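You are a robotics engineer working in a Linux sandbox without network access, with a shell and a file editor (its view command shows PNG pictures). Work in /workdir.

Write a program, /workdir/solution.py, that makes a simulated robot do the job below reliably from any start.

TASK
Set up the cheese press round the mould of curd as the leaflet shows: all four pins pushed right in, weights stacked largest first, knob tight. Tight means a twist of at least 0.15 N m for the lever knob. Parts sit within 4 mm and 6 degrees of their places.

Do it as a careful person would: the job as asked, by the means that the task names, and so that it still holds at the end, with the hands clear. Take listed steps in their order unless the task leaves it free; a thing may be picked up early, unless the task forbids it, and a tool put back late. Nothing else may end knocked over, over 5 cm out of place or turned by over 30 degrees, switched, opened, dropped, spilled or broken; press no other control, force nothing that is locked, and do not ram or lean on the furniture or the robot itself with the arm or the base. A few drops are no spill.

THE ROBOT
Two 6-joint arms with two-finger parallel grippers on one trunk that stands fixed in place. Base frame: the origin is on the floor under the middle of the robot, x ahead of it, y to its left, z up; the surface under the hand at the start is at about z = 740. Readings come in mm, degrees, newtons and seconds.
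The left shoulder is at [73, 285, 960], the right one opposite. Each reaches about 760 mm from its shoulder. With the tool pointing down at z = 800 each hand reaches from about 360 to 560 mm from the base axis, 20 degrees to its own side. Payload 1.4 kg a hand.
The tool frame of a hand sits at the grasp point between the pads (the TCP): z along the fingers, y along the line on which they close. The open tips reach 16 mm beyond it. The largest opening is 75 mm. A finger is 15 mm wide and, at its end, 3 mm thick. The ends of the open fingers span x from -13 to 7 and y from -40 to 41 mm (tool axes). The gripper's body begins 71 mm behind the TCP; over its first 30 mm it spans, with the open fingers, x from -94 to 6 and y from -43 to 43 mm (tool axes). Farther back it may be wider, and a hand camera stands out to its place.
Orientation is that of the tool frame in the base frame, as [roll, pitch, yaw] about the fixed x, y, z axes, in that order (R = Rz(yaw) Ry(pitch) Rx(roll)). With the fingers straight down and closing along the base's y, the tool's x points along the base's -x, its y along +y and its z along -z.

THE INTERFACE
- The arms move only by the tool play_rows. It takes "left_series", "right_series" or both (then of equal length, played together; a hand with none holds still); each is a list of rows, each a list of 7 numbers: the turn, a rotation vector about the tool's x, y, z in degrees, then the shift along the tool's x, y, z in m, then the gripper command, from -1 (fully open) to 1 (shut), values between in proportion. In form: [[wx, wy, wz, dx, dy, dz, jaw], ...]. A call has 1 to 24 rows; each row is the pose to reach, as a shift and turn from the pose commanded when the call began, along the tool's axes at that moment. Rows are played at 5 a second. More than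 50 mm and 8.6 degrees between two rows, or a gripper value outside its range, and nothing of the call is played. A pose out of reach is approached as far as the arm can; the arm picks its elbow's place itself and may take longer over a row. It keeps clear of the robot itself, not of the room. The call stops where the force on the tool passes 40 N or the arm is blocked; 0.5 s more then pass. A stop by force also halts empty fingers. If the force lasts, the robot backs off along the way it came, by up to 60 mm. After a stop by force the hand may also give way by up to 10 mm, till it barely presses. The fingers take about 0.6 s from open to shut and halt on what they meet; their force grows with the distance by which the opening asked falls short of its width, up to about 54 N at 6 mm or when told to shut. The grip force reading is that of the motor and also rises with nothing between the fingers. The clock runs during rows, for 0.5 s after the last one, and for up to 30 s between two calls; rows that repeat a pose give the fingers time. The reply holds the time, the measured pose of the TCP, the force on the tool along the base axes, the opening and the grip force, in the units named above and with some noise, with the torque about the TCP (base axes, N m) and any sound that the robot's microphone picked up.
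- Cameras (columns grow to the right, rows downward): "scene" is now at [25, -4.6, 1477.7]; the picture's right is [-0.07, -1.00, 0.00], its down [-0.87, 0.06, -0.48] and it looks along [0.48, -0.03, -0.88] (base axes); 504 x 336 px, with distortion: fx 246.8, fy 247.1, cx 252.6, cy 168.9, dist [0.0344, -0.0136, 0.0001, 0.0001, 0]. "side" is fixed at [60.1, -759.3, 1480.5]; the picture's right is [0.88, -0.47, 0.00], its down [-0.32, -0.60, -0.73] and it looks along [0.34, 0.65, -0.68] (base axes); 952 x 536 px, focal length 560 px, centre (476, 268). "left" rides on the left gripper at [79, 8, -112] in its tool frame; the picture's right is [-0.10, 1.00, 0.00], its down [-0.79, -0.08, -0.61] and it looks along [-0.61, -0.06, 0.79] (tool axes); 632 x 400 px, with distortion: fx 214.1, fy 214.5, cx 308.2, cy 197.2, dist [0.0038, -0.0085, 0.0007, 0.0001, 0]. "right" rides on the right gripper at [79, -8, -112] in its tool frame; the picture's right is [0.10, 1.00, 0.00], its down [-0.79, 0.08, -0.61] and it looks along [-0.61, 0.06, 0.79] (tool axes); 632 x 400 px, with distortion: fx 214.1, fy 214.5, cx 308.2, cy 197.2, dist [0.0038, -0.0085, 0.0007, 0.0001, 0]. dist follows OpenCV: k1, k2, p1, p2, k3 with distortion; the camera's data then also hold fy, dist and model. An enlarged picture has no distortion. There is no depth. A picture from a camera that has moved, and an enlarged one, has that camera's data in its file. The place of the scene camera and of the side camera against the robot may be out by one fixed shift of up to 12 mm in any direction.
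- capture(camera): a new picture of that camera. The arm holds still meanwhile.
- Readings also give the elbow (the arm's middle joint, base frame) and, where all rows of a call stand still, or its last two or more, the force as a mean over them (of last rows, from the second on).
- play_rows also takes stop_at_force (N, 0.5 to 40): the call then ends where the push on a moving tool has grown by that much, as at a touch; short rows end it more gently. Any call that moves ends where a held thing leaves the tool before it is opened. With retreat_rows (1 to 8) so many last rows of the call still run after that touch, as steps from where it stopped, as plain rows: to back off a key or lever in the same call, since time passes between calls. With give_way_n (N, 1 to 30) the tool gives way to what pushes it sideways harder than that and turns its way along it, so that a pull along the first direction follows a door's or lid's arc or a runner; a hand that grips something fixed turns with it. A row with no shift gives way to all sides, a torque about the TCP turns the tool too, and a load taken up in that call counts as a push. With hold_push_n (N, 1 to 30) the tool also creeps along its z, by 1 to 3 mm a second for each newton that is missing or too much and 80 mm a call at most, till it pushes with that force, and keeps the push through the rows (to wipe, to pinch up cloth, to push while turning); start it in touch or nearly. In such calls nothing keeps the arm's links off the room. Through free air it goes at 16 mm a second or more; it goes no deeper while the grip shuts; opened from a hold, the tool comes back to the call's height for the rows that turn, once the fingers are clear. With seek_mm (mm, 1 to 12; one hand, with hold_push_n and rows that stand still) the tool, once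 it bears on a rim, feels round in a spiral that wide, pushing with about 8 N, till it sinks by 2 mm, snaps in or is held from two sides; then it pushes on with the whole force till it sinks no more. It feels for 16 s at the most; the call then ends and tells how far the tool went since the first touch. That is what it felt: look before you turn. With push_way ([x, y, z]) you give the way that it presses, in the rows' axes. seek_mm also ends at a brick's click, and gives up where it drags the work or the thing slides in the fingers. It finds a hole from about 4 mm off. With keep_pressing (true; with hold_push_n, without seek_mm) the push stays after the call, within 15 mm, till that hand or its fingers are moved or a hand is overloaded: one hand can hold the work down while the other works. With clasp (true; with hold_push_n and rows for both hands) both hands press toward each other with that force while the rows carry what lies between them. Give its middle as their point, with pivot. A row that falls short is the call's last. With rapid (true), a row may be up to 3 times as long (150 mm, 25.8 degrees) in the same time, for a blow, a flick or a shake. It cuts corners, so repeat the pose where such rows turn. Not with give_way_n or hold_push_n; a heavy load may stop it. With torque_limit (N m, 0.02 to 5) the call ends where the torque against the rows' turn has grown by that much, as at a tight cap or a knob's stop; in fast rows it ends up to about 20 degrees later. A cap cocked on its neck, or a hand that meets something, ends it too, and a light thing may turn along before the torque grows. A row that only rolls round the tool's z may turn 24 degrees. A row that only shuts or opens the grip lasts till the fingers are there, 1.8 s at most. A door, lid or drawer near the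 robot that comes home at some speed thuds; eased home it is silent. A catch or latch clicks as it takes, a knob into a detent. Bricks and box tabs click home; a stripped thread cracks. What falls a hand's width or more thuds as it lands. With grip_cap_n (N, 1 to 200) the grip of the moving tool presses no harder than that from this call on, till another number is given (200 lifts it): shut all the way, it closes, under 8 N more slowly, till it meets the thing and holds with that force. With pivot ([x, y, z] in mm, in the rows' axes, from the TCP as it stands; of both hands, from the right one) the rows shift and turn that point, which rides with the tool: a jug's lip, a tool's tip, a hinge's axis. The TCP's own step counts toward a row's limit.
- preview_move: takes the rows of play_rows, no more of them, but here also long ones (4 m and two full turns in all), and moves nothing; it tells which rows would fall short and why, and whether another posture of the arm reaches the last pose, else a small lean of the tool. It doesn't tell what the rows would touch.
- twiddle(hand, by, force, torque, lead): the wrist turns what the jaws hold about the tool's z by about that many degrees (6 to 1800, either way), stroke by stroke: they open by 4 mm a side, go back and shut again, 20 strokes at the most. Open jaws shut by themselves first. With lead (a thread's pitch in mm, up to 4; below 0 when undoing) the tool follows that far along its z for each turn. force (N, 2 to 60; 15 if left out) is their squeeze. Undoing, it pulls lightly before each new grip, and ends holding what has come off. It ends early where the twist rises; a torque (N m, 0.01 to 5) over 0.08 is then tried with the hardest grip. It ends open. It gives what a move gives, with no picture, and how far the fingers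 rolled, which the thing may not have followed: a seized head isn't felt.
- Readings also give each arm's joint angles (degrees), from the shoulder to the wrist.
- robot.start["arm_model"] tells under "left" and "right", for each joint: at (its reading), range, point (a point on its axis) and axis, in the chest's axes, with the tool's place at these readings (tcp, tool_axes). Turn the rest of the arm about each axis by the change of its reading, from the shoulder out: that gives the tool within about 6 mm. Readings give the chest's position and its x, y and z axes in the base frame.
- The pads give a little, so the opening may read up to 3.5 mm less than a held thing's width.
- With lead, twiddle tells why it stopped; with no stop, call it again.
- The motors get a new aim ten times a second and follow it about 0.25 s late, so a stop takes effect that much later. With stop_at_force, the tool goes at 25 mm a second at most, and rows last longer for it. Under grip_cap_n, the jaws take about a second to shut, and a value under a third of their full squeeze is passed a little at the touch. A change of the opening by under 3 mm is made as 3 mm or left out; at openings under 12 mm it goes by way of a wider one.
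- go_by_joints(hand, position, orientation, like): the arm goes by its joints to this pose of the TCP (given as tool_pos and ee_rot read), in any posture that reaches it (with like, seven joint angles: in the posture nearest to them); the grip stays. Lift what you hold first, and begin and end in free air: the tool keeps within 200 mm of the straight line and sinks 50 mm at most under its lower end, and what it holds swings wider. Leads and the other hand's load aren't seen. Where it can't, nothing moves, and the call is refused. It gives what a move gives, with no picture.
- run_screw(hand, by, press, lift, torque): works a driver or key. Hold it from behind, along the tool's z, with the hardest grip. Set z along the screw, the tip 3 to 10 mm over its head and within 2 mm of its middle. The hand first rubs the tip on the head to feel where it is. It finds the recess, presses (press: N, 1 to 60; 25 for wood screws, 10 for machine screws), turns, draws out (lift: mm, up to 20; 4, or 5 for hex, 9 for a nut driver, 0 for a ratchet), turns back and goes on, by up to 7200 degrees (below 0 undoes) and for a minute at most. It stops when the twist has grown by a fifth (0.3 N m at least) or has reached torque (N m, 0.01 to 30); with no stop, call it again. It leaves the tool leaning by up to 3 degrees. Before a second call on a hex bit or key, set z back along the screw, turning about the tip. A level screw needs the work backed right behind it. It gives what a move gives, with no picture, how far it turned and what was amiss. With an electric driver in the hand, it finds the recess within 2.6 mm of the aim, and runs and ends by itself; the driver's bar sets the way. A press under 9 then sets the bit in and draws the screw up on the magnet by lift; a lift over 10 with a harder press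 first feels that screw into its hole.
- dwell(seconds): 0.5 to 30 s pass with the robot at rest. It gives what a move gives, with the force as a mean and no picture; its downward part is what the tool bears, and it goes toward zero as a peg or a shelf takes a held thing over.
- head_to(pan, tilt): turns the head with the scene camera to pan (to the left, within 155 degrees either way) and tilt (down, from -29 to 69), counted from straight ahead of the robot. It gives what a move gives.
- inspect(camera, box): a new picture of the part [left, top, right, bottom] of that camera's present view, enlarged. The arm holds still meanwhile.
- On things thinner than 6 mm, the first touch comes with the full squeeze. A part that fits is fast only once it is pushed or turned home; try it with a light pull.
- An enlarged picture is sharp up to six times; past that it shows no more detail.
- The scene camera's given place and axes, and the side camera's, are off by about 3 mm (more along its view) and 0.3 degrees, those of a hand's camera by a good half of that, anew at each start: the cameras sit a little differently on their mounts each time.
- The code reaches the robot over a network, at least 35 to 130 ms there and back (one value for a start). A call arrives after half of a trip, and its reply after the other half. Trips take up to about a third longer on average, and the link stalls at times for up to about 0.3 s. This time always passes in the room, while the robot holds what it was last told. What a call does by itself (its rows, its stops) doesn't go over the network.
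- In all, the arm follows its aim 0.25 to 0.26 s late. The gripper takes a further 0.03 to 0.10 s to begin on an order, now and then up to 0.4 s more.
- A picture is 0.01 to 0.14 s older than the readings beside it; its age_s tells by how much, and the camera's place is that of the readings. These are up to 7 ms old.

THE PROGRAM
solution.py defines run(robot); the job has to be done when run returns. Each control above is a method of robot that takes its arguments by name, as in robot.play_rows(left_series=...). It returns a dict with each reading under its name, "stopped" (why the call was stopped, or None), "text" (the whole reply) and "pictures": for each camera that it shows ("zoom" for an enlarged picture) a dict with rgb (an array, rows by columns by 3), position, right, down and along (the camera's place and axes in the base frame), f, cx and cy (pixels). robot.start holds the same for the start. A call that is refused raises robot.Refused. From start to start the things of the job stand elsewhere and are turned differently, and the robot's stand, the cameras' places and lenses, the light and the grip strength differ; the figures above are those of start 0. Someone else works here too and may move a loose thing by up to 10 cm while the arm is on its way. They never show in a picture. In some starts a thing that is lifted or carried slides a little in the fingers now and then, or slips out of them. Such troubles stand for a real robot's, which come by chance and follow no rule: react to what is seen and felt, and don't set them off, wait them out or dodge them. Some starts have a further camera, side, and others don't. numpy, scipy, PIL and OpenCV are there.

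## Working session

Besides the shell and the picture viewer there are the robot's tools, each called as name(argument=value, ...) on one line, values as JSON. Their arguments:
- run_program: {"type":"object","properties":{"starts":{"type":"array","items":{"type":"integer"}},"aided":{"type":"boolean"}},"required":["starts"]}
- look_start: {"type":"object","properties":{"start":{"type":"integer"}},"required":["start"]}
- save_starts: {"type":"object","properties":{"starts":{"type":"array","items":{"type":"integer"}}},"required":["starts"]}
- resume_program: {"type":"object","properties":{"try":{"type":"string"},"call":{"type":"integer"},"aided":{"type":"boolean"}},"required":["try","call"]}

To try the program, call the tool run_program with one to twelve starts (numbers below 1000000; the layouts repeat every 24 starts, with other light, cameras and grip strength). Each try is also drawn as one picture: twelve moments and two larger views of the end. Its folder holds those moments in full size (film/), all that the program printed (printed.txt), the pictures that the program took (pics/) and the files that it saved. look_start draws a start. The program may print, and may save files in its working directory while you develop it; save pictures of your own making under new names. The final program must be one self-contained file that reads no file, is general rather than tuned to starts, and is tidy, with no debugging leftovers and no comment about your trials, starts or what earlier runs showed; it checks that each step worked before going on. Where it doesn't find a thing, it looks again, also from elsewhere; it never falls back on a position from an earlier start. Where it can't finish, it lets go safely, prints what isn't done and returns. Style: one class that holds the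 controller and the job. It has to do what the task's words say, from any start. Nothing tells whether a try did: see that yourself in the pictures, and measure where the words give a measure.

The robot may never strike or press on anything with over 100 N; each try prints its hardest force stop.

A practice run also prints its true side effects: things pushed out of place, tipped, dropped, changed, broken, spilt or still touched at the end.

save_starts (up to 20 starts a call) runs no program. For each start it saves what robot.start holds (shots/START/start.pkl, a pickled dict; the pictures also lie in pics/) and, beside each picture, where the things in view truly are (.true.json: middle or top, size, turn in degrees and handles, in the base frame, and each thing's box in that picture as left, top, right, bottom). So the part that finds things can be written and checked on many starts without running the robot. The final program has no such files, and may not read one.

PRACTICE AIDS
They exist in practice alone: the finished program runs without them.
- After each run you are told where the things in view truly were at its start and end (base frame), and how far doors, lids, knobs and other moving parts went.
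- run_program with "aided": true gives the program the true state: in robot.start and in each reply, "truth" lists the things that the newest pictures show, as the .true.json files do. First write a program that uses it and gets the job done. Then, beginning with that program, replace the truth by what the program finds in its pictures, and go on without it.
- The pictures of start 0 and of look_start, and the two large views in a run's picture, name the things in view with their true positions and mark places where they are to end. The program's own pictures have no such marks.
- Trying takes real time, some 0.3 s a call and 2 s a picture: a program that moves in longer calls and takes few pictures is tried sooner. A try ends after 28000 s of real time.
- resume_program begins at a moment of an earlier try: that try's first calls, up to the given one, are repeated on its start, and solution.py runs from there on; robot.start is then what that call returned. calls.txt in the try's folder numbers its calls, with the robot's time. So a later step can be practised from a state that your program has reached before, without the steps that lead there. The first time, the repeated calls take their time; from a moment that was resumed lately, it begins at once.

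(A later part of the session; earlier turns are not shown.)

```bash
cd /workdir && wc -l src/* && cat build.py mk.sh && cat src/h_job.py
```

```text
   239 src/a_geom.py
    92 src/b_parts.py
   208 src/c_vision.py
   145 src/d_arm.py
   458 src/e_plan.py
   205 src/f_search.py
   346 src/g_control.py
   527 src/h_job.py
  2220 total
import sys,glob
parts=[open(f).read() for f in sorted(glob.glob('/workdir/src/*.py'))]
src=''.join(parts)
for f in sys.argv[1:]: src+='\n\n'+open(f).read()
open('/workdir/solution.py','w').write(src); compile(src,'solution.py','exec'); print(src.count('\n'),'lines')
#!/bin/bash
# usage: mk.sh [state.pkl|-] [stop]
s=${1:--}; [ "$s" = "-" ] && s=None || s="'/workdir/$s'"
echo "def run(robot): go(robot,$s,'$2')" > /workdir/d2.py
cd /workdir && python build.py dev.py d2.py

    def head_view(self, points=None):
        """A picture from the head, enlarged round the points if any are given."""
        if points is None:
            view = self.head = make_view(self.robot.capture(camera="scene")["pictures"]["scene"])
        else:
            box = zoom_box(self.head, points, 1 / 6)
            view = make_view(self.robot.inspect(camera="scene", box=box)["pictures"]["zoom"])
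        return copy_at(view, self.head_fault @ view.pose)

    def table_views(self):
        """Pictures of the whole table from the head, with the arms out of the way."""
        for arm in self.arms:
            self.park(arm)
        self.note(self.robot.head_to(pan=0, tilt=60))
        return [self.head_view()] + [self.head_view(list(itertools.product((200, 800), (y - 250, y + 250), [TABLE])))
                                     for y in (-480, 480, 0)]

    def align_head(self, views, shifts, free_things=()):
        """Corrects the head camera's place by the known things in its pictures."""
        before = views[0].pose
        fit(views[1:], [thing for thing in self.things if thing.kind not in UNMODELLED],
            [freedom(views, before[:3, 3], (0.3, 0.3, 0), shifts)]
            + [freedom([thing], thing.pose[:3, 3], (0, 0, 3), (20, 20, 0)) for thing in free_things], widths=(4, 4, 2.5, 2.5))
        self.head_fault = views[0].pose @ inverse(before) @ self.head_fault

    def add_part(self, name, kind, place):
        self.parts[name] = Record(name=name, kind=kind, form=SHAPES[kind], pose=place, lost=place is None,
                                  mounted=False, askew=False, mishaps=0, refuted=[])

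    def survey(self):
        """Finds the table and all that stands on it."""
        self.parts, self.fixtures[1:] = {}, [Record(kind="unseen", form=SHAPES["unseen"], pose=pose())]
        views = self.table_views()
        self.fixtures.pop()
        self.table = table_top(views)
        for kind in ("frame", "leaflet", "lever", "bar", "full rack", "pan", "mould", "follower", *WEIGHTS, "plunger", "knob"):
            finds = search(views, kind, self.things, self.table)
            place = finds[0].pose if finds and finds[0].score > (0.2 if kind == "leaflet" else SURE) else None
            if kind in MASS:
                self.add_part(kind, kind, place)
            elif place is not None:
                self.fixtures.append(Record(kind=kind, form=SHAPES[kind], pose=place))
        self.align_head(views, (0, 0, 8), self.things)
        if not any(part.lost for part in self.parts.values()):
            self.fixtures += strangers(views, self.things, self.table)
        rack = next((thing for thing in self.fixtures if thing.kind == "full rack"), None)
        places = sorted([rack.pose @ place for place in RACK_PLACES], key=lambda place: place[0, 3]) if rack else [None] * 4
        for index, place in enumerate(places):
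            self.add_part(f"pin{index}", "pin", place)
        if rack:
            rack.kind, rack.form = "rack", SHAPES["rack"]
        self.rack = [rack, *(part for part in self.parts.values() if part.kind == "pin")] if rack else []

    def unrack(self, part):
        self.rack = [thing for thing in self.rack if thing is not part]

    def sightings(self):
        """Pictures of the table from the head and then from a raised hand at several places.

        Each set comes with the hands that hide things in it, and with the means to enlarge a part of it.
        """
        views = self.table_views()
        self.align_head(views, 3)
        yield views, [], self.head_view
        for arm in self.arms:
            for x, y, heading in ((300, 150, 0), (590, 380, -50), (330, 480, -10), (280, -20, 0)):
                with contextlib.suppress(Trouble):
                    self.make_room(arm)
                    self.travel(arm, aim((x, arm.side * y, 1000), arm.side * heading, 20))
                    yield *self.look(arm), functools.partial(self.hand_view, arm)

    def search_seat(self, part):
        """Looks from the head whether a part is in its seat or on the way into it."""
        target, press, known = seat_of(part.name, self.parts), self.press_parts(), self.others(part)
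        view = self.head_view(target.goals[0][:3, 3] + 130 * np.vstack([np.eye(3), -np.eye(3)]))
        fit([view], press, [freedom([view], press[0].pose[:3, 3], 0.3, 4)], rough=1, widths=(6, 3))
        image = evidence(view, part.form, known, self.table)
        return [judge(view, image, copy_at(part, shifted(target.goals[0], -short * target.way)), known, 1.0, 1.5)
                for short in np.arange(0, target.depth, 6)]

    def find(self, part):
        """Searches for a part from one place after another, and looks closely at whatever may be it."""
        finds, part.lost = [], True
        self.unrack(part)

        def merit(found):
            off = 0 if part.pose is None else apart(found.pose, part.pose)[0]
            return found.score - max(off - 150, 0) / 2000 - 0.15 * sum(lies_alike(found, place) for place in part.refuted)

        for views, hands, enlarge in self.sightings():
            known, spots = self.others(part) + hands, []
            if not hands and self.parts["frame"].mounted and part.kind != "frame":
                finds += self.search_seat(part)
            for hint in sorted(search(views, part.kind, known, self.table, True), key=merit, reverse=True):
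                spot = carry(hint.pose, part.form.centre)
                if max(map(merit, finds), default=0) > CERTAIN or hint.score < 0.15 or len(spots) == 5:
                    break
                if all(np.linalg.norm(spot - other) > 45 for other in spots):
                    spots.append(spot)
                    closer = enlarge(spot + (part.form.radius + 15) * np.vstack([np.eye(3), -np.eye(3)]))
                    finds += search([closer], part.kind, known, self.table, True)
            if max(map(merit, finds), default=0) > SURE:
                break
        if max(map(merit, finds), default=0) < 0.7 * SURE:
            raise Trouble(f"the {part.kind} is nowhere to be seen")
        part.pose, part.lost = max(finds, key=merit).pose, False
        part.askew = apart(part.pose, resting(part.kind, part.pose[:3, 3], bearing(part.pose[:, 0]))) > (1, 1)

    @staticmethod
    def doubt(part, words):
        """Gives a step up and has its part searched for anew, with less trust in the place where it seemed to be."""
        part.lost = True
        part.refuted.append(part.pose)
        raise Trouble(words)

    # ---- handling a part

    def make_room(self, arm):
        for other in self.arms:
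            if other is not arm:
                self.park(other)

    def load(self, arm, part=None, share=1.0):
        """Tells the controller what weight the hand bears."""
        mass = share * MASS[part.kind] if part else 0.0
        arm.drag.cov[12], arm.drag.cov[:, 12] = 0, 0
        arm.drag.mean[12], arm.drag.cov[12, 12] = mass, (0.3 * mass) ** 2
        if part:
            arm.centre = carry(arm.in_hand, MASS_CENTRE.get(part.kind, part.form.centre))

    def grip(self, part, plan):
        """Goes to a part, looks where it truly lies, and shuts the jaws on it."""
        arm, expected = plan.arm, part.pose
        least = SHOWN.get(part.kind, 0.4) * (0.55 if any(lies_alike(part, place) for place in part.refuted) else 1)
        self.make_room(arm)
        self.travel(arm, shifted(part.pose @ plan.grasp, -HOVER * plan.way), plan.opening)
        for height in (0.45 * HOVER, 0):
            self.look(arm, part, seated=plan.seated)
            if part.support < least and not plan.seated:
                self.look(arm, part, [surroundings(part, part.form.centre)])
            if part.support < least:
                part.pose = expected
                self.doubt(part, f"the {part.kind} is not where it was")
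            self.approach(arm, shifted(part.pose @ plan.grasp, -height * plan.way), plan.way, 5 if height else 1.5)
        self.set_jaws(arm, 0, grip_cap_n=200)
        if not -4.5 < arm.opening - plan.width < 3:
            self.set_jaws(arm, plan.opening)
            self.back_off(arm, -HOVER * plan.way)
            part.lost = part.mishaps > 0
            raise Trouble(f"the {part.kind} did not come between the pads")
        self.unrack(part)
        arm.held, arm.in_hand, arm.width, part.askew = part, inverse(plan.grasp), plan.width, False
        self.load(arm, part)

    def check_hold(self, arm, focus=None, spots=()):
        """Looks how the held part sits in the fingers."""
        self.look(arm, focus, spots)
        if arm.held.support < max(0.7 * SHOWN.get(arm.held.kind, 0), 0.24):
            raise Trouble(f"the {arm.held.kind} is not seen in the hand")

    def take(self, part, plan):
        self.grip(part, plan)
        self.back_off(plan.arm, HOVER * Z)
        self.check_hold(plan.arm)

    def let_go(self, arm, away, opening=None):
        """Hands the weight over to what the part rests on, opens the jaws and backs away."""
        self.load(arm)
        self.rest(arm, 2)
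        arm.held = None
        self.set_jaws(arm, opening or arm.width + 12)
        self.back_off(arm, away)

    def lay(self, arm, goal):
        """Sets the held part down on the table."""
        part = arm.held
        self.travel(arm, shifted(goal, 30 * Z) @ inverse(arm.in_hand))
        self.check_hold(arm)
        self.approach(arm, shifted(goal, 4 * Z) @ inverse(arm.in_hand), -Z, 3)
        self.plunge(arm, -8 * Z)
        self.let_go(arm, HOVER * (Z if goal[2, 2] > 0.99 else -self.tool(arm)[:3, 2]))
        part.pose = goal

    def shift(self, part, target, reserved=(), later=None, bound=np.inf):
        """Lays a part on a free spot from which it can go on to a seat, at a cost under the bound; tells whether it did."""
        for room in ROOMS:
            spots = free_spots(part, [*self.others(part), *reserved], self.on_table, room)
            plan = best_relay(self.arms, part, target, self.others(part), spots, later)
            if plan and plan.cost < bound:
                self.take(part, plan)
                self.lay(plan.arm, plan.goal)
                return True
        return False

    def clear_spot(self, part, target, reserved=()):
        """Shifts the round parts off a spot that would suit a part; tells whether it shifted any."""
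        small = [other for other in self.others(part) if other.kind in ROUND and not other.mounted]
        around = self.others(part, *small)
        plan = best_relay(self.arms, part, target, around, free_spots(part, [*around, *reserved], self.on_table, ROOMS[0]))
        laid = plan and copy_at(part, plan.goal)
        return laid and any([self.shift(other, None, [*reserved, laid]) for other in small
                             if gaps_between([laid], other.pose[None, :3, 3], other.form.high[0], 40.0) < ROOMS[0]])

    def set_upright(self, part):
        """Stands a toppled part up again, in as many goes as that takes."""
        for room in (*ROOMS, *ROOMS):
            spots = free_spots(part, self.others(part), self.on_table, room) if toppled(part) else ()
            plan = len(spots) and best_righting(self.arms, part, self.others(part), spots)
            if plan:
                self.take(part, plan)
                self.lay(plan.arm, plan.goal)
                self.find(part)
        if toppled(part):
            self.doubt(part, f"the {part.kind} can't be stood up")

    def on_table(self, points):
        return within(self.table, points, 25) & (points[..., 0] > 200)

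    # ---- the frame

    def haul(self, frame, plan):
        """Lifts the frame just clear of the table and takes it through the plan."""
        arm, before = plan.arm, frame.pose
        self.grip(frame, plan)
        change = frame.pose @ inverse(before)
        tools = [shifted(between(change @ place, place, min(k / 4, 1)), 12 * Z) @ plan.grasp
                 for k, place in enumerate(plan.places)]
        tools = [self.tool(arm), tools[0], *tools]
        for first in range(0, len(tools) - 1, 5):
            path = np.vstack([line(arm, a, b, 15) for a, b in zip(tools[first:], tools[first + 1:first + 6])])
            if self.drive(arm, path, free=False)["stopped"]:
                frame.mishaps += 1
                break
        else:
            self.slide(arm, shifted(tools[-1], -16 * Z), free=False)
        self.leave_frame(arm)

    def leave_frame(self, arm):
        frame = arm.held
        self.let_go(arm, -HOVER * self.tool(arm)[:3, 2], 70)
        frame.pose = resting("frame", frame.pose[:3, 3], bearing(frame.pose[:, 0]))
        self.look(arm, frame, width=2.5)
        if frame.support < 0.3:
            self.find(frame)

    def move_aside(self, part, stand):
        """Lays a part out of the frame's way, if it can be where one carry takes it to its seat; tells whether it did."""
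        self.set_upright(part)
        frame = self.parts["frame"]
        there = copy_at(frame, stand.pose)
        reserved, later = [there, *[copy_at(frame, place) for place in stand.way[::3]]], self.others(part, frame) + [there]
        target = seat_of(part.name, {**self.parts, "frame": there})
        return (part.kind in ("bar", "lever") and self.shift(part, target, reserved, later)
                or self.shift(part, None, reserved, later)
                or self.clear_spot(part, None, reserved) and self.shift(part, None, reserved, later))

    def place_frame(self, frame):
        """Stands the frame with its front to the robot where the hands reach all of it, clearing the way first."""
        movable = set(MASS) - {"pin"}
        for _ in range(16):
            stand = best_stand(self.arms, frame, self.others(frame), movable)
            if not stand:
                break
            length, angle = apart(frame.pose, stand.pose)
            if length < 14 and angle < 5:
                frame.mounted = True
                return
            blocking = stand.blocking or [
                part for part in self.parts.values() if part.kind in movable and part is not frame
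                and screened(self.arms, part, self.others(part, frame), copy_at(frame, stand.pose))]
            blocking.sort(key=lambda part: -part.form.radius)
            if not blocking:
                plan = best_haul(self.arms, frame, stand.pose, self.others(frame))
                if not plan:
                    break
                self.haul(frame, plan)
            elif not any(self.move_aside(part, stand) for part in blocking):
                movable.remove(blocking[0].kind)
        raise Trouble("the frame can't be brought within reach")

    # ---- fitting a part

    def aim_at(self, part, goal):
        """A part's seat as it now is, with the one of its poses that is nearest to the goal."""
        target = seat_of(part.name, self.parts)
        target.goal = min(target.goals, key=lambda place: apart(place, goal)[1])
        target.across = np.linalg.svd(target.way[None])[2][1:]
        target.leads = np.array(LEADS.get(part.kind, [(0, 0, 0)]), float)
        level = part.kind == "pin"
        target.run = unit(target.way - 0.45 * level * Z)  # a pin comes down to its hole, over the bar's edge
        target.slack = 7.0 if level else 3.0
        return target

    @staticmethod
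    def short_of(part, target):
        """How far a part still has to go into its seat."""
        return ((carry(target.goal, target.leads) - carry(part.pose, target.leads)) @ target.way).max()

    @staticmethod
    def tool_for(arm, target, short, aside=(0, 0)):
        return shifted(target.goal, aside @ target.across - short * target.way) @ inverse(arm.in_hand)

    def rub(self, arm, target, short, middle, size, force, phase=0.0, drag=0.4):
        """Presses the held part lightly on the rim and rubs it round in a spiral, so that it drops in where it fits."""
        out = np.sqrt(np.linspace(0, 1, 22))
        angle = 5 * np.pi * out + phase
        offsets = middle + size * out[:, None] * np.c_[np.cos(angle), np.sin(angle)]
        tools = np.array([self.tool_for(arm, target, short, aside) for aside in offsets])
        forces = force * (target.way + drag * unit(np.gradient(offsets, axis=0)) @ target.across)
        self.drive(arm, angles_for(arm, tools), (forces, carry(arm.in_hand, target.leads).mean(0)), free=False)

    def feed(self, arm, target, aside):
        """Takes the held part on into its seat, wriggling it where it sticks; gives how far it is short then."""
        short, wriggles = self.short_of(arm.held, target), 0
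        grip = dict(grip_cap_n=SOFT_GRIP) if arm.held.kind == "pin" else {}
        while True:
            wanted = short - 20 if short > 22 else -1 - target.slack
            self.slide(arm, self.tool_for(arm, target, wanted, aside), 5, free=False, **grip)
            short, last = self.short_of(arm.held, target), short
            if wanted < 0 and short < target.slack or last - short < 2.5 and wriggles == 3:
                return short
            if last - short < 2.5:
                wriggles += 1
                self.rub(arm, target, short - 3, aside, 1.5 + 0.7 * wriggles, 1.5 + 0.5 * wriggles, 2.0 * wriggles)
                short = self.short_of(arm.held, target)

    def line_up(self, arm, goal):
        """Holds the part just before its seat and looks closely at both."""
        part, target = arm.held, self.aim_at(arm.held, goal)
        self.run_up(arm, self.tool_for(arm, target, target.depth + 2 * target.slack), target.run)
        self.check_hold(arm, spots=[surroundings(part, lead) for lead in target.leads])
        return self.aim_at(part, goal)

    def draw_out(self, arm, target, room):
        """Takes the held part back out of its seat, and grips it hard again."""
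        self.slide(arm, self.tool_for(arm, target, target.depth + room), 6, free=False)
        self.rest(arm, 2, grip_cap_n=200)

    def insert(self, arm, goal):
        """Takes the held part to its seat and into it, feeling round about where it meets the rim."""
        part, frame = arm.held, self.parts["frame"]
        target = self.aim_at(part, goal)
        self.travel(arm, self.tool_for(arm, target, target.depth + 25))
        self.check_hold(arm, None if part.kind in HIDING else frame)
        for count, aside in enumerate(PECKS):
            target = self.line_up(arm, goal)
            inside = max(target.depth - 4, 1.5)
            self.approach(arm, self.tool_for(arm, target, target.depth + GATE, aside), target.run, 0.7,
                          carry(arm.in_hand, target.leads), 2)
            self.plunge(arm, target.way * (self.short_of(part, target) - max(target.depth - 7, -2)))
            for phase in (0, np.pi):
                if self.short_of(part, target) > inside:
                    self.rub(arm, target, target.depth - 1, aside, 2.5 + 0.2 * count, 2.0, phase + count)
            if self.short_of(part, target) < inside and self.feed(arm, target, aside) < target.slack:
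                return target
            self.draw_out(arm, target, target.slack + 2)
        raise Trouble(f"the {part.kind} does not go in")

    def carry_plan(self, part):
        """How to take a part to its seat; it is first laid elsewhere if it can't well get there as it lies."""
        target = seat_of(part.name, self.parts)
        self.set_upright(part)
        plan = best_carry(self.arms, part, target, self.others(part))
        if not in_seat(part, target) and (not plan or plan.cost > 7 + part.mishaps):
            if (self.shift(part, target, bound=plan.cost - 2 if plan else np.inf)
                    or not plan and self.clear_spot(part, target) and self.shift(part, target)):
                plan = best_carry(self.arms, part, target, self.others(part))
        if not plan:
            self.doubt(part, f"no hand can take the {part.kind} to its place")
        return plan

    def push_home(self, arm, target):
        """Lets go of a pin and pushes it right in with the shut fingers."""
        home = shifted(target.goal @ inverse(arm.in_hand), -4 * target.way)
        self.let_go(arm, -30 * target.way)
        self.set_jaws(arm, 0)
        self.slide(arm, home, 5, free=False)
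        self.back_off(arm, -30 * target.way)
        self.back_off(arm, 60 * Z - 15 * target.way)

    def leave_seated(self, arm, target):
        """Lets go of a part in its seat and looks how it sits there, a second time from farther off if it seems amiss."""
        part = arm.held
        if part.kind == "pin":
            self.push_home(arm, target)
        else:
            self.let_go(arm, -(target.depth + 25) * target.way)
        for again in (False, True):
            if again:
                self.withdraw(arm)
            part.pose = target.goal = self.aim_at(part, target.goal).goal
            self.look(arm, part, [surroundings(part, part.form.centre)] if part.form.radius < 45 else (), seated=True)
            if part.support > 0.25 and self.sits_right(part):
                return
        if part.support <= 0.25:
            self.find(part)

    def sits_right(self, part):
        target = self.aim_at(part, part.pose)
        off = np.linalg.norm(carry(part.pose, part.form.centre) - carry(target.goal, part.form.centre))
        return self.short_of(part, target) < 4 and off < 4.5 and angle_between(part.pose[:3, 2], target.goal[:3, 2]) < 6

    def mount(self, part):
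        """Takes a part to its seat; one that is in it but not right in is seated anew."""
        if not self.sits_right(part):
            plan = self.carry_plan(part)
            if plan.seated:
                self.grip(part, plan)
                self.draw_out(plan.arm, self.aim_at(part, plan.goal), 25)
            else:
                self.take(part, plan)
            target = self.insert(plan.arm, plan.goal)
            if part.kind == "knob":
                self.start_thread(plan.arm)
            self.leave_seated(plan.arm, target)
        if not self.sits_right(part):
            raise Trouble(f"the {part.kind} is not right in its place")
        part.pose, part.mounted = self.aim_at(part, part.pose).goal, True

    # ---- the knob

    def start_thread(self, arm):
        """Turns the knob a little as it is held, pressing it lightly on the thread."""
        tool, centre = self.tool(arm), arm.held.pose[:3, 3]
        path = angles_for(arm, np.array([about(centre, -Z * angle) @ tool for angle in range(0, 31, 5)]))
        self.drive(arm, path[:np.argmin(np.r_[leeway(arm, path) > 5, False]) or 1], (-2 * Z, PAD), free=False)

    def look_at_knob(self, arm):
        """Finds the knob's height on the spindle anew; gives how far it still stands above the weights."""
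        knob = self.parts["knob"]
        self.look(arm, knob, [surroundings(knob, knob.form.centre)], seated=True)
        lever = self.parts["lever"].pose
        local = inverse(lever) @ knob.pose
        height = np.clip(local[2, 3], THREAD_END, THREAD_START)
        knob.pose = lever @ upright((SPINDLE, 0, height), bearing(local[:, 0]))
        return local[2, 3] - THREAD_END

    def tighten(self, knob):
        """Screws the knob down stroke by stroke, till it is seen on the weights and twice resists a fresh grip."""
        stroke = best_stroke(self.arms, knob, self.others(knob))
        if not stroke:
            raise Trouble("no hand can turn the knob")
        arm, resisted = stroke.arm, 0
        self.make_room(arm)
        self.travel(arm, pose(knob.pose[:3, 3] + 30 * Z) @ stroke.tools[0], KNOB_OPENING)
        for count in range(60):
            if resisted or count % 4 == 0:
                gap = self.look_at_knob(arm)
                if resisted >= 2 and gap < 4:
                    return
                self.slide(arm, pose(knob.pose[:3, 3]) @ stroke.tools[0])
            path = angles_for(arm, pose(knob.pose[:3, 3]) @ stroke.tools)
            self.set_jaws(arm, 0, grip_cap_n=20)
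            if arm.opening < 26:
                raise Trouble("the knob did not come between the pads")
            stopped = self.drive(arm, path, free=False, torque_limit=TIGHT)["stopped"]
            resisted = resisted + 1 if "torque" in str(stopped) else 0
            self.set_jaws(arm, KNOB_OPENING)
            self.drive(arm, path[np.linalg.norm(path - self.angles(arm), axis=1).argmin()::-1])
        raise Trouble("the knob does not get tight")

    # ---- the whole job

    def put_aside(self, arm):
        """Lays what a hand holds on a free spot of the table."""
        part = arm.held
        target = self.aim_at(part, part.pose)
        if in_seat(part, target):
            self.draw_out(arm, target, 25)
        else:
            self.withdraw(arm)
        self.look(arm)
        for room in ROOMS:
            goal = best_spot(arm, self.others(part), free_spots(part, self.others(part), self.on_table, room))
            if goal is not None:
                return self.lay(arm, goal)
        raise Trouble(f"there is no room to lay the {part.kind} down")

    def free_hands(self):
        for arm in self.arms:
            if arm.held and arm.held.kind == "frame":
                self.leave_frame(arm)
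            elif arm.held:
                self.put_aside(arm)
            elif not self.parked(arm):
                self.set_jaws(arm, arm.opening + 14 * (arm.jaw == 1))
                self.withdraw(arm)

    def persist(self, step, *parts):
        """Does a step, freeing the hands and taking it up anew when it goes wrong; tells whether it got done."""
        for count in range(ATTEMPTS):
            try:
                if count:
                    self.free_hands()
                for part in self.parts.values() if parts else ():
                    if part.lost:
                        self.find(part)
                step(*parts)
                return True
            except (Trouble, self.robot.Refused, ValueError, IndexError) as trouble:
                print(f"Mishap: {trouble}.")
                for part in parts:
                    part.mishaps += 1
        return False

    def stand_clear(self):
        self.free_hands()
        for arm in self.arms:
            self.park(arm)

    def work(self):
        """Does the leaflet's steps in their order, and says what is left undone."""
        todo = {"standing the frame": (self.place_frame, "frame"),
                **{f"fitting the {name}": (self.mount, name) for name in ORDER},
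                "tightening the knob": (self.tighten, "knob")}
        if self.persist(self.survey):
            for words, (step, name) in list(todo.items()):
                if not self.persist(step, self.parts[name]):
                    break
                del todo[words]
        undone = list(todo) + ([] if self.persist(self.stand_clear) else ["taking the hands clear"])
        print(f"Not done: {', '.join(undone)}." if undone else "The cheese press is set up.")


def run(robot):
    CheesePress(robot).work()
```

```bash
cd /workdir && cat src/g_control.py
```

```text
# ------------------------------------------------------------------------------------------ the robot

ORDER = ("pan", "mould", "follower", "bar", "pin0", "pin1", "plunger", "lever", "pin2", "pin3", *WEIGHTS, "knob")
LEADS = dict(bar=[(-85, 0, 0), (85, 0, 0)], lever=[(PIVOT, 0, 0), (PIVOT + POSTS[1] - POSTS[0], 0, 0)], pin=[(35, 0, 0)])
PECKS = np.array([0.55 * np.sqrt(k) * np.array([np.cos(2.4 * k), np.sin(2.4 * k)]) for k in range(10)])
# How a seated part may be turned and shifted.
SEATED = dict(pin=(1.0, (4, 0.4, 0.4)), plunger=(0.7, (1, 1, 3)), knob=((1, 1, 20), (1, 1, 3)))
# Why pictures may not fit: a shift of the press or offsets of the joints, and how much better each has to fit.
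DOUBTS = ((0, 0, 0), (12, 0, 0.1), (0, 1.5, 0.11), (0, 2.5, 0.14))
SHOWN = dict(pin=0.22, frame=0.3, bar=0.55, lever=0.45)  # the share of its edges that a part shows at the least
# The ways in which a held part may have moved: turns and shifts in tool axes, and how much better each has to fit.
SLIPS = ((0.5, 0.5, 0), (0.3, (4, 0.7, 4), 0.06), ((1, 7, 2), 0.3, 0.06), ((3.7, 9.7, 5.2), (6.7, 2.2, 6.7), 0.16))
HIDING = ("bar", "lever")  # parts that hide their seats from the hand that holds them
ROOMS = (32.0, 18.0)  # the room to be left about a part that is laid down: as wished for, and at the least
GATE = 3.0  # how far before the rim of its seat a part is lined up
LEAST_RUN = np.array([0.5, 0.8, 0.8, 1, 1, 1])
SOFT_GRIP = 8.0  # the squeeze (N) that lets a pin swivel into line with its hole
TIGHT = 0.27  # the twist (N m) at which the knob is left
SURE, CERTAIN = 0.62, 0.9  # the scores from which a search counts as a find, and from which it goes no further
ATTEMPTS = 8


class CheesePress:
    """The controller of the two arms, and the job."""

    def __init__(self, robot):
        self.robot, start = robot, robot.start
        self.parts, self.fixtures = {}, [Record(kind="robot", form=SHAPES["robot"], pose=pose())]
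        self.head, self.head_fault, self.table = None, pose(), None
        self.rack = []  # the pins' rest, and the pins that still lie in it
        self.arms = [make_arm(name, start["arm_model"][name], np.array(start["chest position"]))
                     for name in ("left", "right")]
        for arm in self.arms:
            arm.command = self.read_pose(start, arm)
            arm.motor = arm.link = angles_for(arm, arm.command)
            arm.opening, arm.jaw, arm.held, arm.centre = 75.0, -1.0, None, np.zeros(3)
            self.calibrate_lens(arm, start["pictures"][arm.name], start)

    @property
    def things(self):
        return [part for part in self.parts.values() if part.pose is not None] + self.fixtures

    def others(self, *left_out):
        return [thing for thing in self.things if not among(thing, left_out)]

    # ---- moving an arm

    @staticmethod
    def read_pose(reply, arm):
        rotation = Rotation.from_euler("xyz", reply[f"{arm.name}_ee_rot"], degrees=True)
        return pose(reply[f"{arm.name}_tool_pos"], rotation.as_matrix())

    def note(self, reply, mover=None, path=()):
        """Takes in a reply's readings; the links follow the motors through the play along the mover's path."""
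        for arm in self.arms:
            motor = angles_for(arm.read, self.read_pose(reply, arm))
            for angles in [*(path + motor - path[-1] if arm is mover else ()), motor]:
                arm.link = np.clip(arm.link, angles - PLAY, angles + PLAY)
            moved = np.linalg.norm(motor - arm.motor)
            kept = np.r_[np.full(6, np.exp(-moved / 30)), np.ones(15)]
            arm.faults.mean *= kept
            arm.faults.cov *= np.outer(kept, kept)
            loosen(arm.faults, 0.2 * np.sqrt(1 - kept[:6] ** 2))
            arm.motor, arm.opening = motor, reply[f"{arm.name}_opening"]
            if arm.held:
                arm.held.pose = self.tool(arm) @ arm.in_hand
        for arm in self.arms:
            if arm.held and (arm.opening < 0.2 * arm.width or "left the tool" in str(reply["stopped"])):
                part, arm.held = arm.held, None
                part.lost = True
                self.load(arm)
                raise Trouble(f"the {part.kind} slipped out of the fingers")
        return reply

    @staticmethod
    def angles(arm):
        """Where the joints truly stand."""
        return arm.link + joint_faults(arm, arm.link)

    def tool(self, arm):
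        return tool_at(arm, self.angles(arm))

    def play(self, arm, commands, **limits):
        """Sends joint angles as rows, with more rows between them where a step would be too long.

        Where the robot finds a row too near to its own body, that is given a wider berth from then on.
        """
        tools, last, reply = [], arm.command, None
        for tool in tool_at(arm.read, np.clip(commands, arm.limits[:, 0] + 2.2, arm.limits[:, 1] - 2.2)):
            length, angle = apart(last, tool)
            count = int(max(length / 48, angle / 8.3)) + 1
            tools += [between(last, tool, k / count) for k in range(1, count + 1)]
            last = tool
        for first in range(0, len(tools), 24):
            moves = [inverse(arm.command) @ tool for tool in tools[first:first + 24]]
            rows = [[*map(float, turn_of(move)), *map(float, move[:3, 3] / 1000), arm.jaw] for move in moves]
            reply = self.robot.play_rows(**{f"{arm.name}_series": rows}, **limits)
            arm.command = arm.command @ moves[-1]
            arm.command[:3, :3] = turn(turn_of(arm.command))
            if reply["stopped"]:
                arm.command = self.read_pose(reply, arm)
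                break
            if "out of reach" in reply["text"]:
                if "robot's body" in reply["text"]:
                    self.fixtures[0].pose = shifted(self.fixtures[0].pose, (5, 0, 5))
                self.pin_down(arm, reply)
                raise Trouble(f"the {arm.name} arm fell short")
        return reply

    def pin_down(self, arm, reply):
        """Makes the pose that an arm has got to its commanded one, after a call that ended at an unknown row."""
        arm.command = self.read_pose(reply, arm)
        try:
            reply = self.robot.go_by_joints(hand=arm.name, position=reply[f"{arm.name}_tool_pos"],
                                            orientation=reply[f"{arm.name}_ee_rot"], like=reply[f"{arm.name}_joint angles"])
        except self.robot.Refused:
            loosen(arm.drag, FRICTION)
        self.note(reply)

    def drive(self, arm, path, push=None, free=True, **limits):
        """Follows true joint angles, leading each joint by its friction, play and sag; free moves refine those.

        A push is a force, or one for each step, that the tool is to exert on top of that, with its point of the tool.
        """
        if not np.isfinite(path).all():
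            raise Trouble(f"the {arm.name} arm can't reach")
        links = path - joint_faults(arm, path - joint_faults(arm, path))
        link, way, motors, ways = arm.link, np.zeros(6), [], []
        for goal in links:
            moving = (np.abs(goal - link) > 0.04) | ((goal - link) * way > 0)
            link, way = np.where(moving, goal, link), np.where(moving, np.sign(goal - link), way)
            motors.append(np.where(way == 0, arm.motor, link + way * PLAY))
            ways.append(way)
        motors, ways = np.array(motors), np.array(ways)
        per_kg = torques(arm, path, 9.81 * Z, arm.centre) / STIFFNESS
        commands = motors + arm.drag.mean[:6] + ways * arm.drag.mean[6:12] + per_kg * arm.drag.mean[12]
        if push is not None:
            commands += torques(arm, path, *push) / STIFFNESS
        travel = np.linalg.norm(motors[-1] - arm.motor)
        reply = self.play(arm, [*commands, commands[-1]], **limits)
        self.note(reply, None if reply["stopped"] else arm, motors)
        if free and reply["stopped"]:
            raise Trouble(f"the {arm.name} arm was {reply['stopped']}")
        loosen(arm.drag, np.r_[np.full(6, min(0.04 + 0.012 * travel, 0.35)), FRICTION * min(0.02 + 0.004 * travel, 0.12)])
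        if free and way.any():
            rates = np.c_[np.eye(6), np.diag(way), per_kg[-1]][way != 0]
            miss, doubt = (motors[-1] - arm.motor)[way != 0], rates @ arm.drag.cov @ rates.T + 0.015 * np.eye(len(rates))
            gain = arm.drag.cov @ rates.T @ np.linalg.inv(doubt) * min(25 / (miss @ np.linalg.solve(doubt, miss) + 1e-6), 1)
            arm.drag.mean += gain @ miss
            arm.drag.cov -= gain @ rates @ arm.drag.cov
            arm.drag.mean[6:12] = np.clip(arm.drag.mean[6:12], 0.3 * FRICTION, 2.5 * FRICTION)
        return reply

    def slide(self, arm, tool, step=12.0, **how):
        """Takes the tool straight to a pose, slowing down at the end."""
        path = line(arm, self.tool(arm), tool, step)
        last = path[-2] if len(path) > 1 else self.angles(arm)
        self.drive(arm, np.vstack([path[:-1], last + np.outer((0.6, 0.9, 1), path[-1] - last)]), **how)

    def back_off(self, arm, shift):
        """Shifts the tool as far along a straight line as the arm allows."""
        path = line(arm, self.tool(arm), shifted(self.tool(arm), shift))
        count = np.argmin(np.r_[leeway(arm, path) > min(2, leeway(arm, self.angles(arm))), False])
        if count:
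            self.slide(arm, tool_at(arm, path[count - 1]))

    def withdraw(self, arm):
        """Backs the hand out of a tight place, along the roomiest of a few straight ways."""
        tool, spheres, things = self.tool(arm), self.spheres(arm), self.others(arm.held)
        shifts = [HOVER * unit(up * Z - back * tool[:3, 2]) for up, back in ((1, 0), (1, 1), (0, 1), (-0.7, 1))]
        paths = [line(arm, tool, shifted(tool, shift), 8) for shift in shifts]
        rooms = [room_for(arm, path, spheres, things).mean() if leeway(arm, path).min() > 0 else -99 for path in paths]
        self.back_off(arm, shifts[np.argmax(rooms)])

    def run_up(self, arm, tool, way):
        """Comes to a pose along a way from a little farther back, so that friction holds each joint from a known side."""
        goal = angles_for(arm, tool)
        run = goal - angles_for(arm, shifted(tool, -14 * way))
        run = np.where(run < -0.1, -1, 1) * np.maximum(np.abs(run), LEAST_RUN)
        back = line(arm, self.tool(arm), tool_at(arm, goal - run))
        self.drive(arm, np.vstack([back, goal - np.outer((1, 0.88, 0.65, 0.42, 0.22, 0.08, 0), run)]))

    def approach(self, arm, tool, way, tolerance, points=(PAD,), tries=3):
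        """Repeats the run-up till points of the tool come to their places; a miss along the way counts less."""
        for _ in range(tries):
            self.run_up(arm, tool, way)
            misses = carry(tool, points) - carry(self.tool(arm), points)
            if np.linalg.norm(misses - 0.7 * np.outer(misses @ way, way), axis=1).max() < tolerance:
                break

    def plunge(self, arm, shift):
        """Goes on slowly from a run-up, with every joint led as it is."""
        tool = self.tool(arm)
        path = line(arm, tool, shifted(tool, shift), 1.6) - self.angles(arm)
        self.note(self.play(arm, angles_for(arm.read, arm.command) + np.vstack([path, path[-1]])))

    def spheres(self, arm, opening=None):
        rows = hand_spheres(arm, max(arm.opening, opening or 0))
        return np.vstack([rows, part_spheres(arm.held.form, arm.in_hand)]) if arm.held else rows

    def travel(self, arm, tool, opening=None):
        """Takes the tool to a pose along a free way, with empty jaws going to an opening meanwhile."""
        goal, spheres = angles_for(arm, tool), self.spheres(arm, opening)
        level = arm.in_hand[:3, 2] if arm.held and arm.held.kind == "mould" and not toppled(arm.held) else None
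        if leeway(arm, goal) < 1:
            raise Trouble(f"the {arm.name} arm can't reach")
        for seed in range(5):
            corners = route(arm, self.angles(arm), goal, spheres, self.others(arm.held), level, seed)
            if corners is not None:
                break
        else:
            raise Trouble(f"no free way for the {arm.name} arm")
        if opening:
            arm.jaw = 1 - opening / 37.5
        path = spread_out(arm, corners, 30 if arm.held else 38)
        path = np.vstack([path[0], path, path[-1], path[-1]])
        self.drive(arm, (path[:-2] + 2 * path[1:-1] + path[2:]) / 4)

    def rest(self, arm, rows=1, **limits):
        """Takes the lead off the joints, so that the arm stays where it is without pressing on anything."""
        self.drive(arm, np.array([self.angles(arm)] * rows), free=False, **limits)

    def set_jaws(self, arm, opening, **limits):
        arm.jaw = 1 - min(opening, 75) / 37.5
        self.rest(arm, 5, **limits)

    @staticmethod
    def parked(arm):
        return arm.side * arm.motor[0] > 80 and tool_at(arm, arm.motor)[2, 3] > 950

    def park(self, arm):
        if not self.parked(arm):
            self.travel(arm, aim((60, arm.side * 560, 980), arm.side * 90, 10), 75)

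    # ---- looking

    def calibrate_lens(self, arm, picture, reply):
        """Finds where a hand's camera truly sits on it, from the open fingers in its picture."""
        view, tool = make_view(picture), self.read_pose(reply, arm)
        fingers = Record(form=hand_shape(reply[f"{arm.name}_opening"] - 1.3, 1.0), pose=tool)
        fingers.form.edges = fingers.form.edges[fingers.form.edges[:, 2] > -30]
        fit([view], [fingers], [freedom([fingers], tool[:3, 3], 0, 2)], rough=1, widths=(4, 2.5))
        arm.lens = copy_at(view, inverse(fingers.pose if fingers.support > 0.4 else tool) @ view.pose)

    def steady(self, arm):
        """Waits till an arm has come to rest."""
        for _ in range(6):
            before = self.tool(arm)
            self.note(self.robot.dwell(seconds=0.5))
            if apart(before, self.tool(arm))[0] < 0.6:
                break

    def hand_view(self, arm, points=None):
        """A picture from a hand, enlarged round the points if any are given, placed where the hand truly is."""
        lens = copy_at(arm.lens, self.tool(arm) @ arm.lens.pose)
        if points is None:
            picture = self.robot.capture(camera=arm.name)["pictures"][arm.name]
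        else:
            picture = self.robot.inspect(camera=arm.name, box=zoom_box(lens, points, 0.25))["pictures"]["zoom"]
        return copy_at(make_view(picture), lens.pose)

    def press_parts(self):
        return [part for part in self.parts.values() if part.mounted]

    def follow_slip(self, part, views, hand):
        """Moves the held part in the fingers if the pictures show it clearly better elsewhere."""
        best, around = Record(merit=-1), [hand, *self.others(part)]
        for turns, shifts, handicap in SLIPS[:2] if part.kind == "pin" and len(views) == 1 else SLIPS:
            handicap *= 1 if len(views) > 1 else 2
            if best.merit < 0.8 - handicap:
                trial = copy_at(part, part.pose)
                loose = freedom([trial], carry(hand.pose, PAD), turns, shifts, hand.pose[:3, :3])
                fit(views[::-1], [trial], [loose], around, handicap > 0, (4, 2.5))
                trial.merit = trial.support - handicap
                best = trial if trial.merit > best.merit else best
        part.pose = best.pose

    def match(self, arm, hand, views, above, focus, seated, width):
        """Fits the hand, what it holds and the things about it to its pictures and to any from above.

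        The part in focus is searched for more widely, and in all directions if it has just been seated.
        Where there are enlarged pictures, only the press counts beside these parts. Gives how many edge points
        the surroundings should show, and how many of them are borne out.
        """
        before, press, held, close = hand.pose, self.press_parts(), [arm.held] * bool(arm.held), len(views) > 1
        rates = tool_rates(arm, arm.link)
        prior = rates @ arm.faults.cov @ rates.T
        modes = np.linalg.cholesky(prior)
        freedoms = [Record(members=[*views, hand, *held], centre=before[:3, 3], modes=modes)]
        bodies = [[thing] for thing in self.others(*press, *self.rack, *held) if thing.kind not in UNMODELLED] + [self.rack]
        sought = [focus] if seated else next((body for body in [press, *bodies] if among(focus, body)), [])
        bodies = [body for body in bodies if body and (among(focus, body) or not close)]
        if sought:
            turns, shifts = (0, 0, min(300 / sought[0].form.radius, 8)), (3, 3, 0)
            if focus.askew:
                turns, shifts = (3, 3, turns[2]), 3
            if seated:
                turns, shifts = SEATED.get(focus.kind, (1.5, (1.5, 1.5, 3)))
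            freedoms.append(freedom(sought, carry(focus.pose, focus.form.centre), width * np.array(turns),
                                    width * np.array(shifts), focus.pose[:3, :3] if seated else np.eye(3)))
        rough = len(freedoms)
        freedoms += [freedom(held, carry(before, PAD), 0.5, 0.5)] * len(held)
        freedoms += [freedom([part], part.pose[:3, 3], 0, (0.6, 0.6, 0)) for part in press[1:] if part is not focus]
        freedoms += [freedom(body, body[0].pose[:3, 3], (0, 0, 0.4), (0.8, 0.8, 0))
                     for body in bodies + [press] * bool(press and not close) if not among(focus, body)]
        loose = [thing for body in bodies for thing in body]
        if above:
            freedoms.append(freedom(above, before[:3, 3], 0.3, 4))
            fit(above, press, freedoms[-1:], [hand, *held], 1, (6, 3))
        spread = fit(above + views, press + held + loose, freedoms, [hand, self.fixtures[0]], rough, (6, 4, 2.5))
        gain = arm.faults.cov @ rates.T @ np.linalg.inv(prior)
        for _ in range(3):
            now = self.tool(arm)
            amend(arm, gain @ np.r_[turn_of(hand.pose @ inverse(now)), (hand.pose - now)[:3, 3]])
        arm.faults.cov = arm.faults.cov - gain @ (prior - modes @ spread[:6, :6] @ modes.T) @ gain.T
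        if held:
            arm.in_hand = inverse(hand.pose) @ arm.held.pose
        around = press + [thing for thing in loose if thing is not focus]
        return sum(thing.seen for thing in around), sum(thing.seen * thing.support for thing in around)

    def look(self, arm, focus=None, spots=(), seated=False, width=1.0):
        """Corrects what is believed by new pictures from a hand; spots, each a set of points, ask for enlarged ones."""
        self.steady(arm)
        views, above = [self.hand_view(arm)] + [self.hand_view(arm, points) for points in spots], []
        hand, press = Record(kind="hand", form=hand_shape(arm.opening), pose=self.tool(arm)), self.press_parts()
        if arm.held:
            self.follow_slip(arm.held, views, hand)
            if spots and arm.held.kind in HIDING:
                above = [self.head_view(carry(arm.held.pose, list(itertools.product((-120, 120), (-30, 30), (-70, 30)))))]
        records = [arm, arm.faults, hand, *views, *above, *self.things]
        start, best = snapshot(records), Record(merit=-1)
        for shift, offset, handicap in DOUBTS:
            restore(start)
            loosen(arm.faults, np.repeat((0.12, offset), 6))
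            if shift and press:
                shifting = freedom(press, press[0].pose[:3, 3], (0, 0, shift / 3), (shift, shift, 0))
                fit(views[:1], press, [shifting], [hand, *self.others(*press)], 1, (6, 4))
            seen, borne = self.match(arm, hand, views, above, focus, seated, width)
            if borne / max(seen, 150) - handicap > best.merit:
                best = Record(merit=borne / max(seen, 150) - handicap, state=snapshot(records))
            if best.merit > 0.42 or seen < 150:
                break
        restore(best.state)
        return views, [hand]
```

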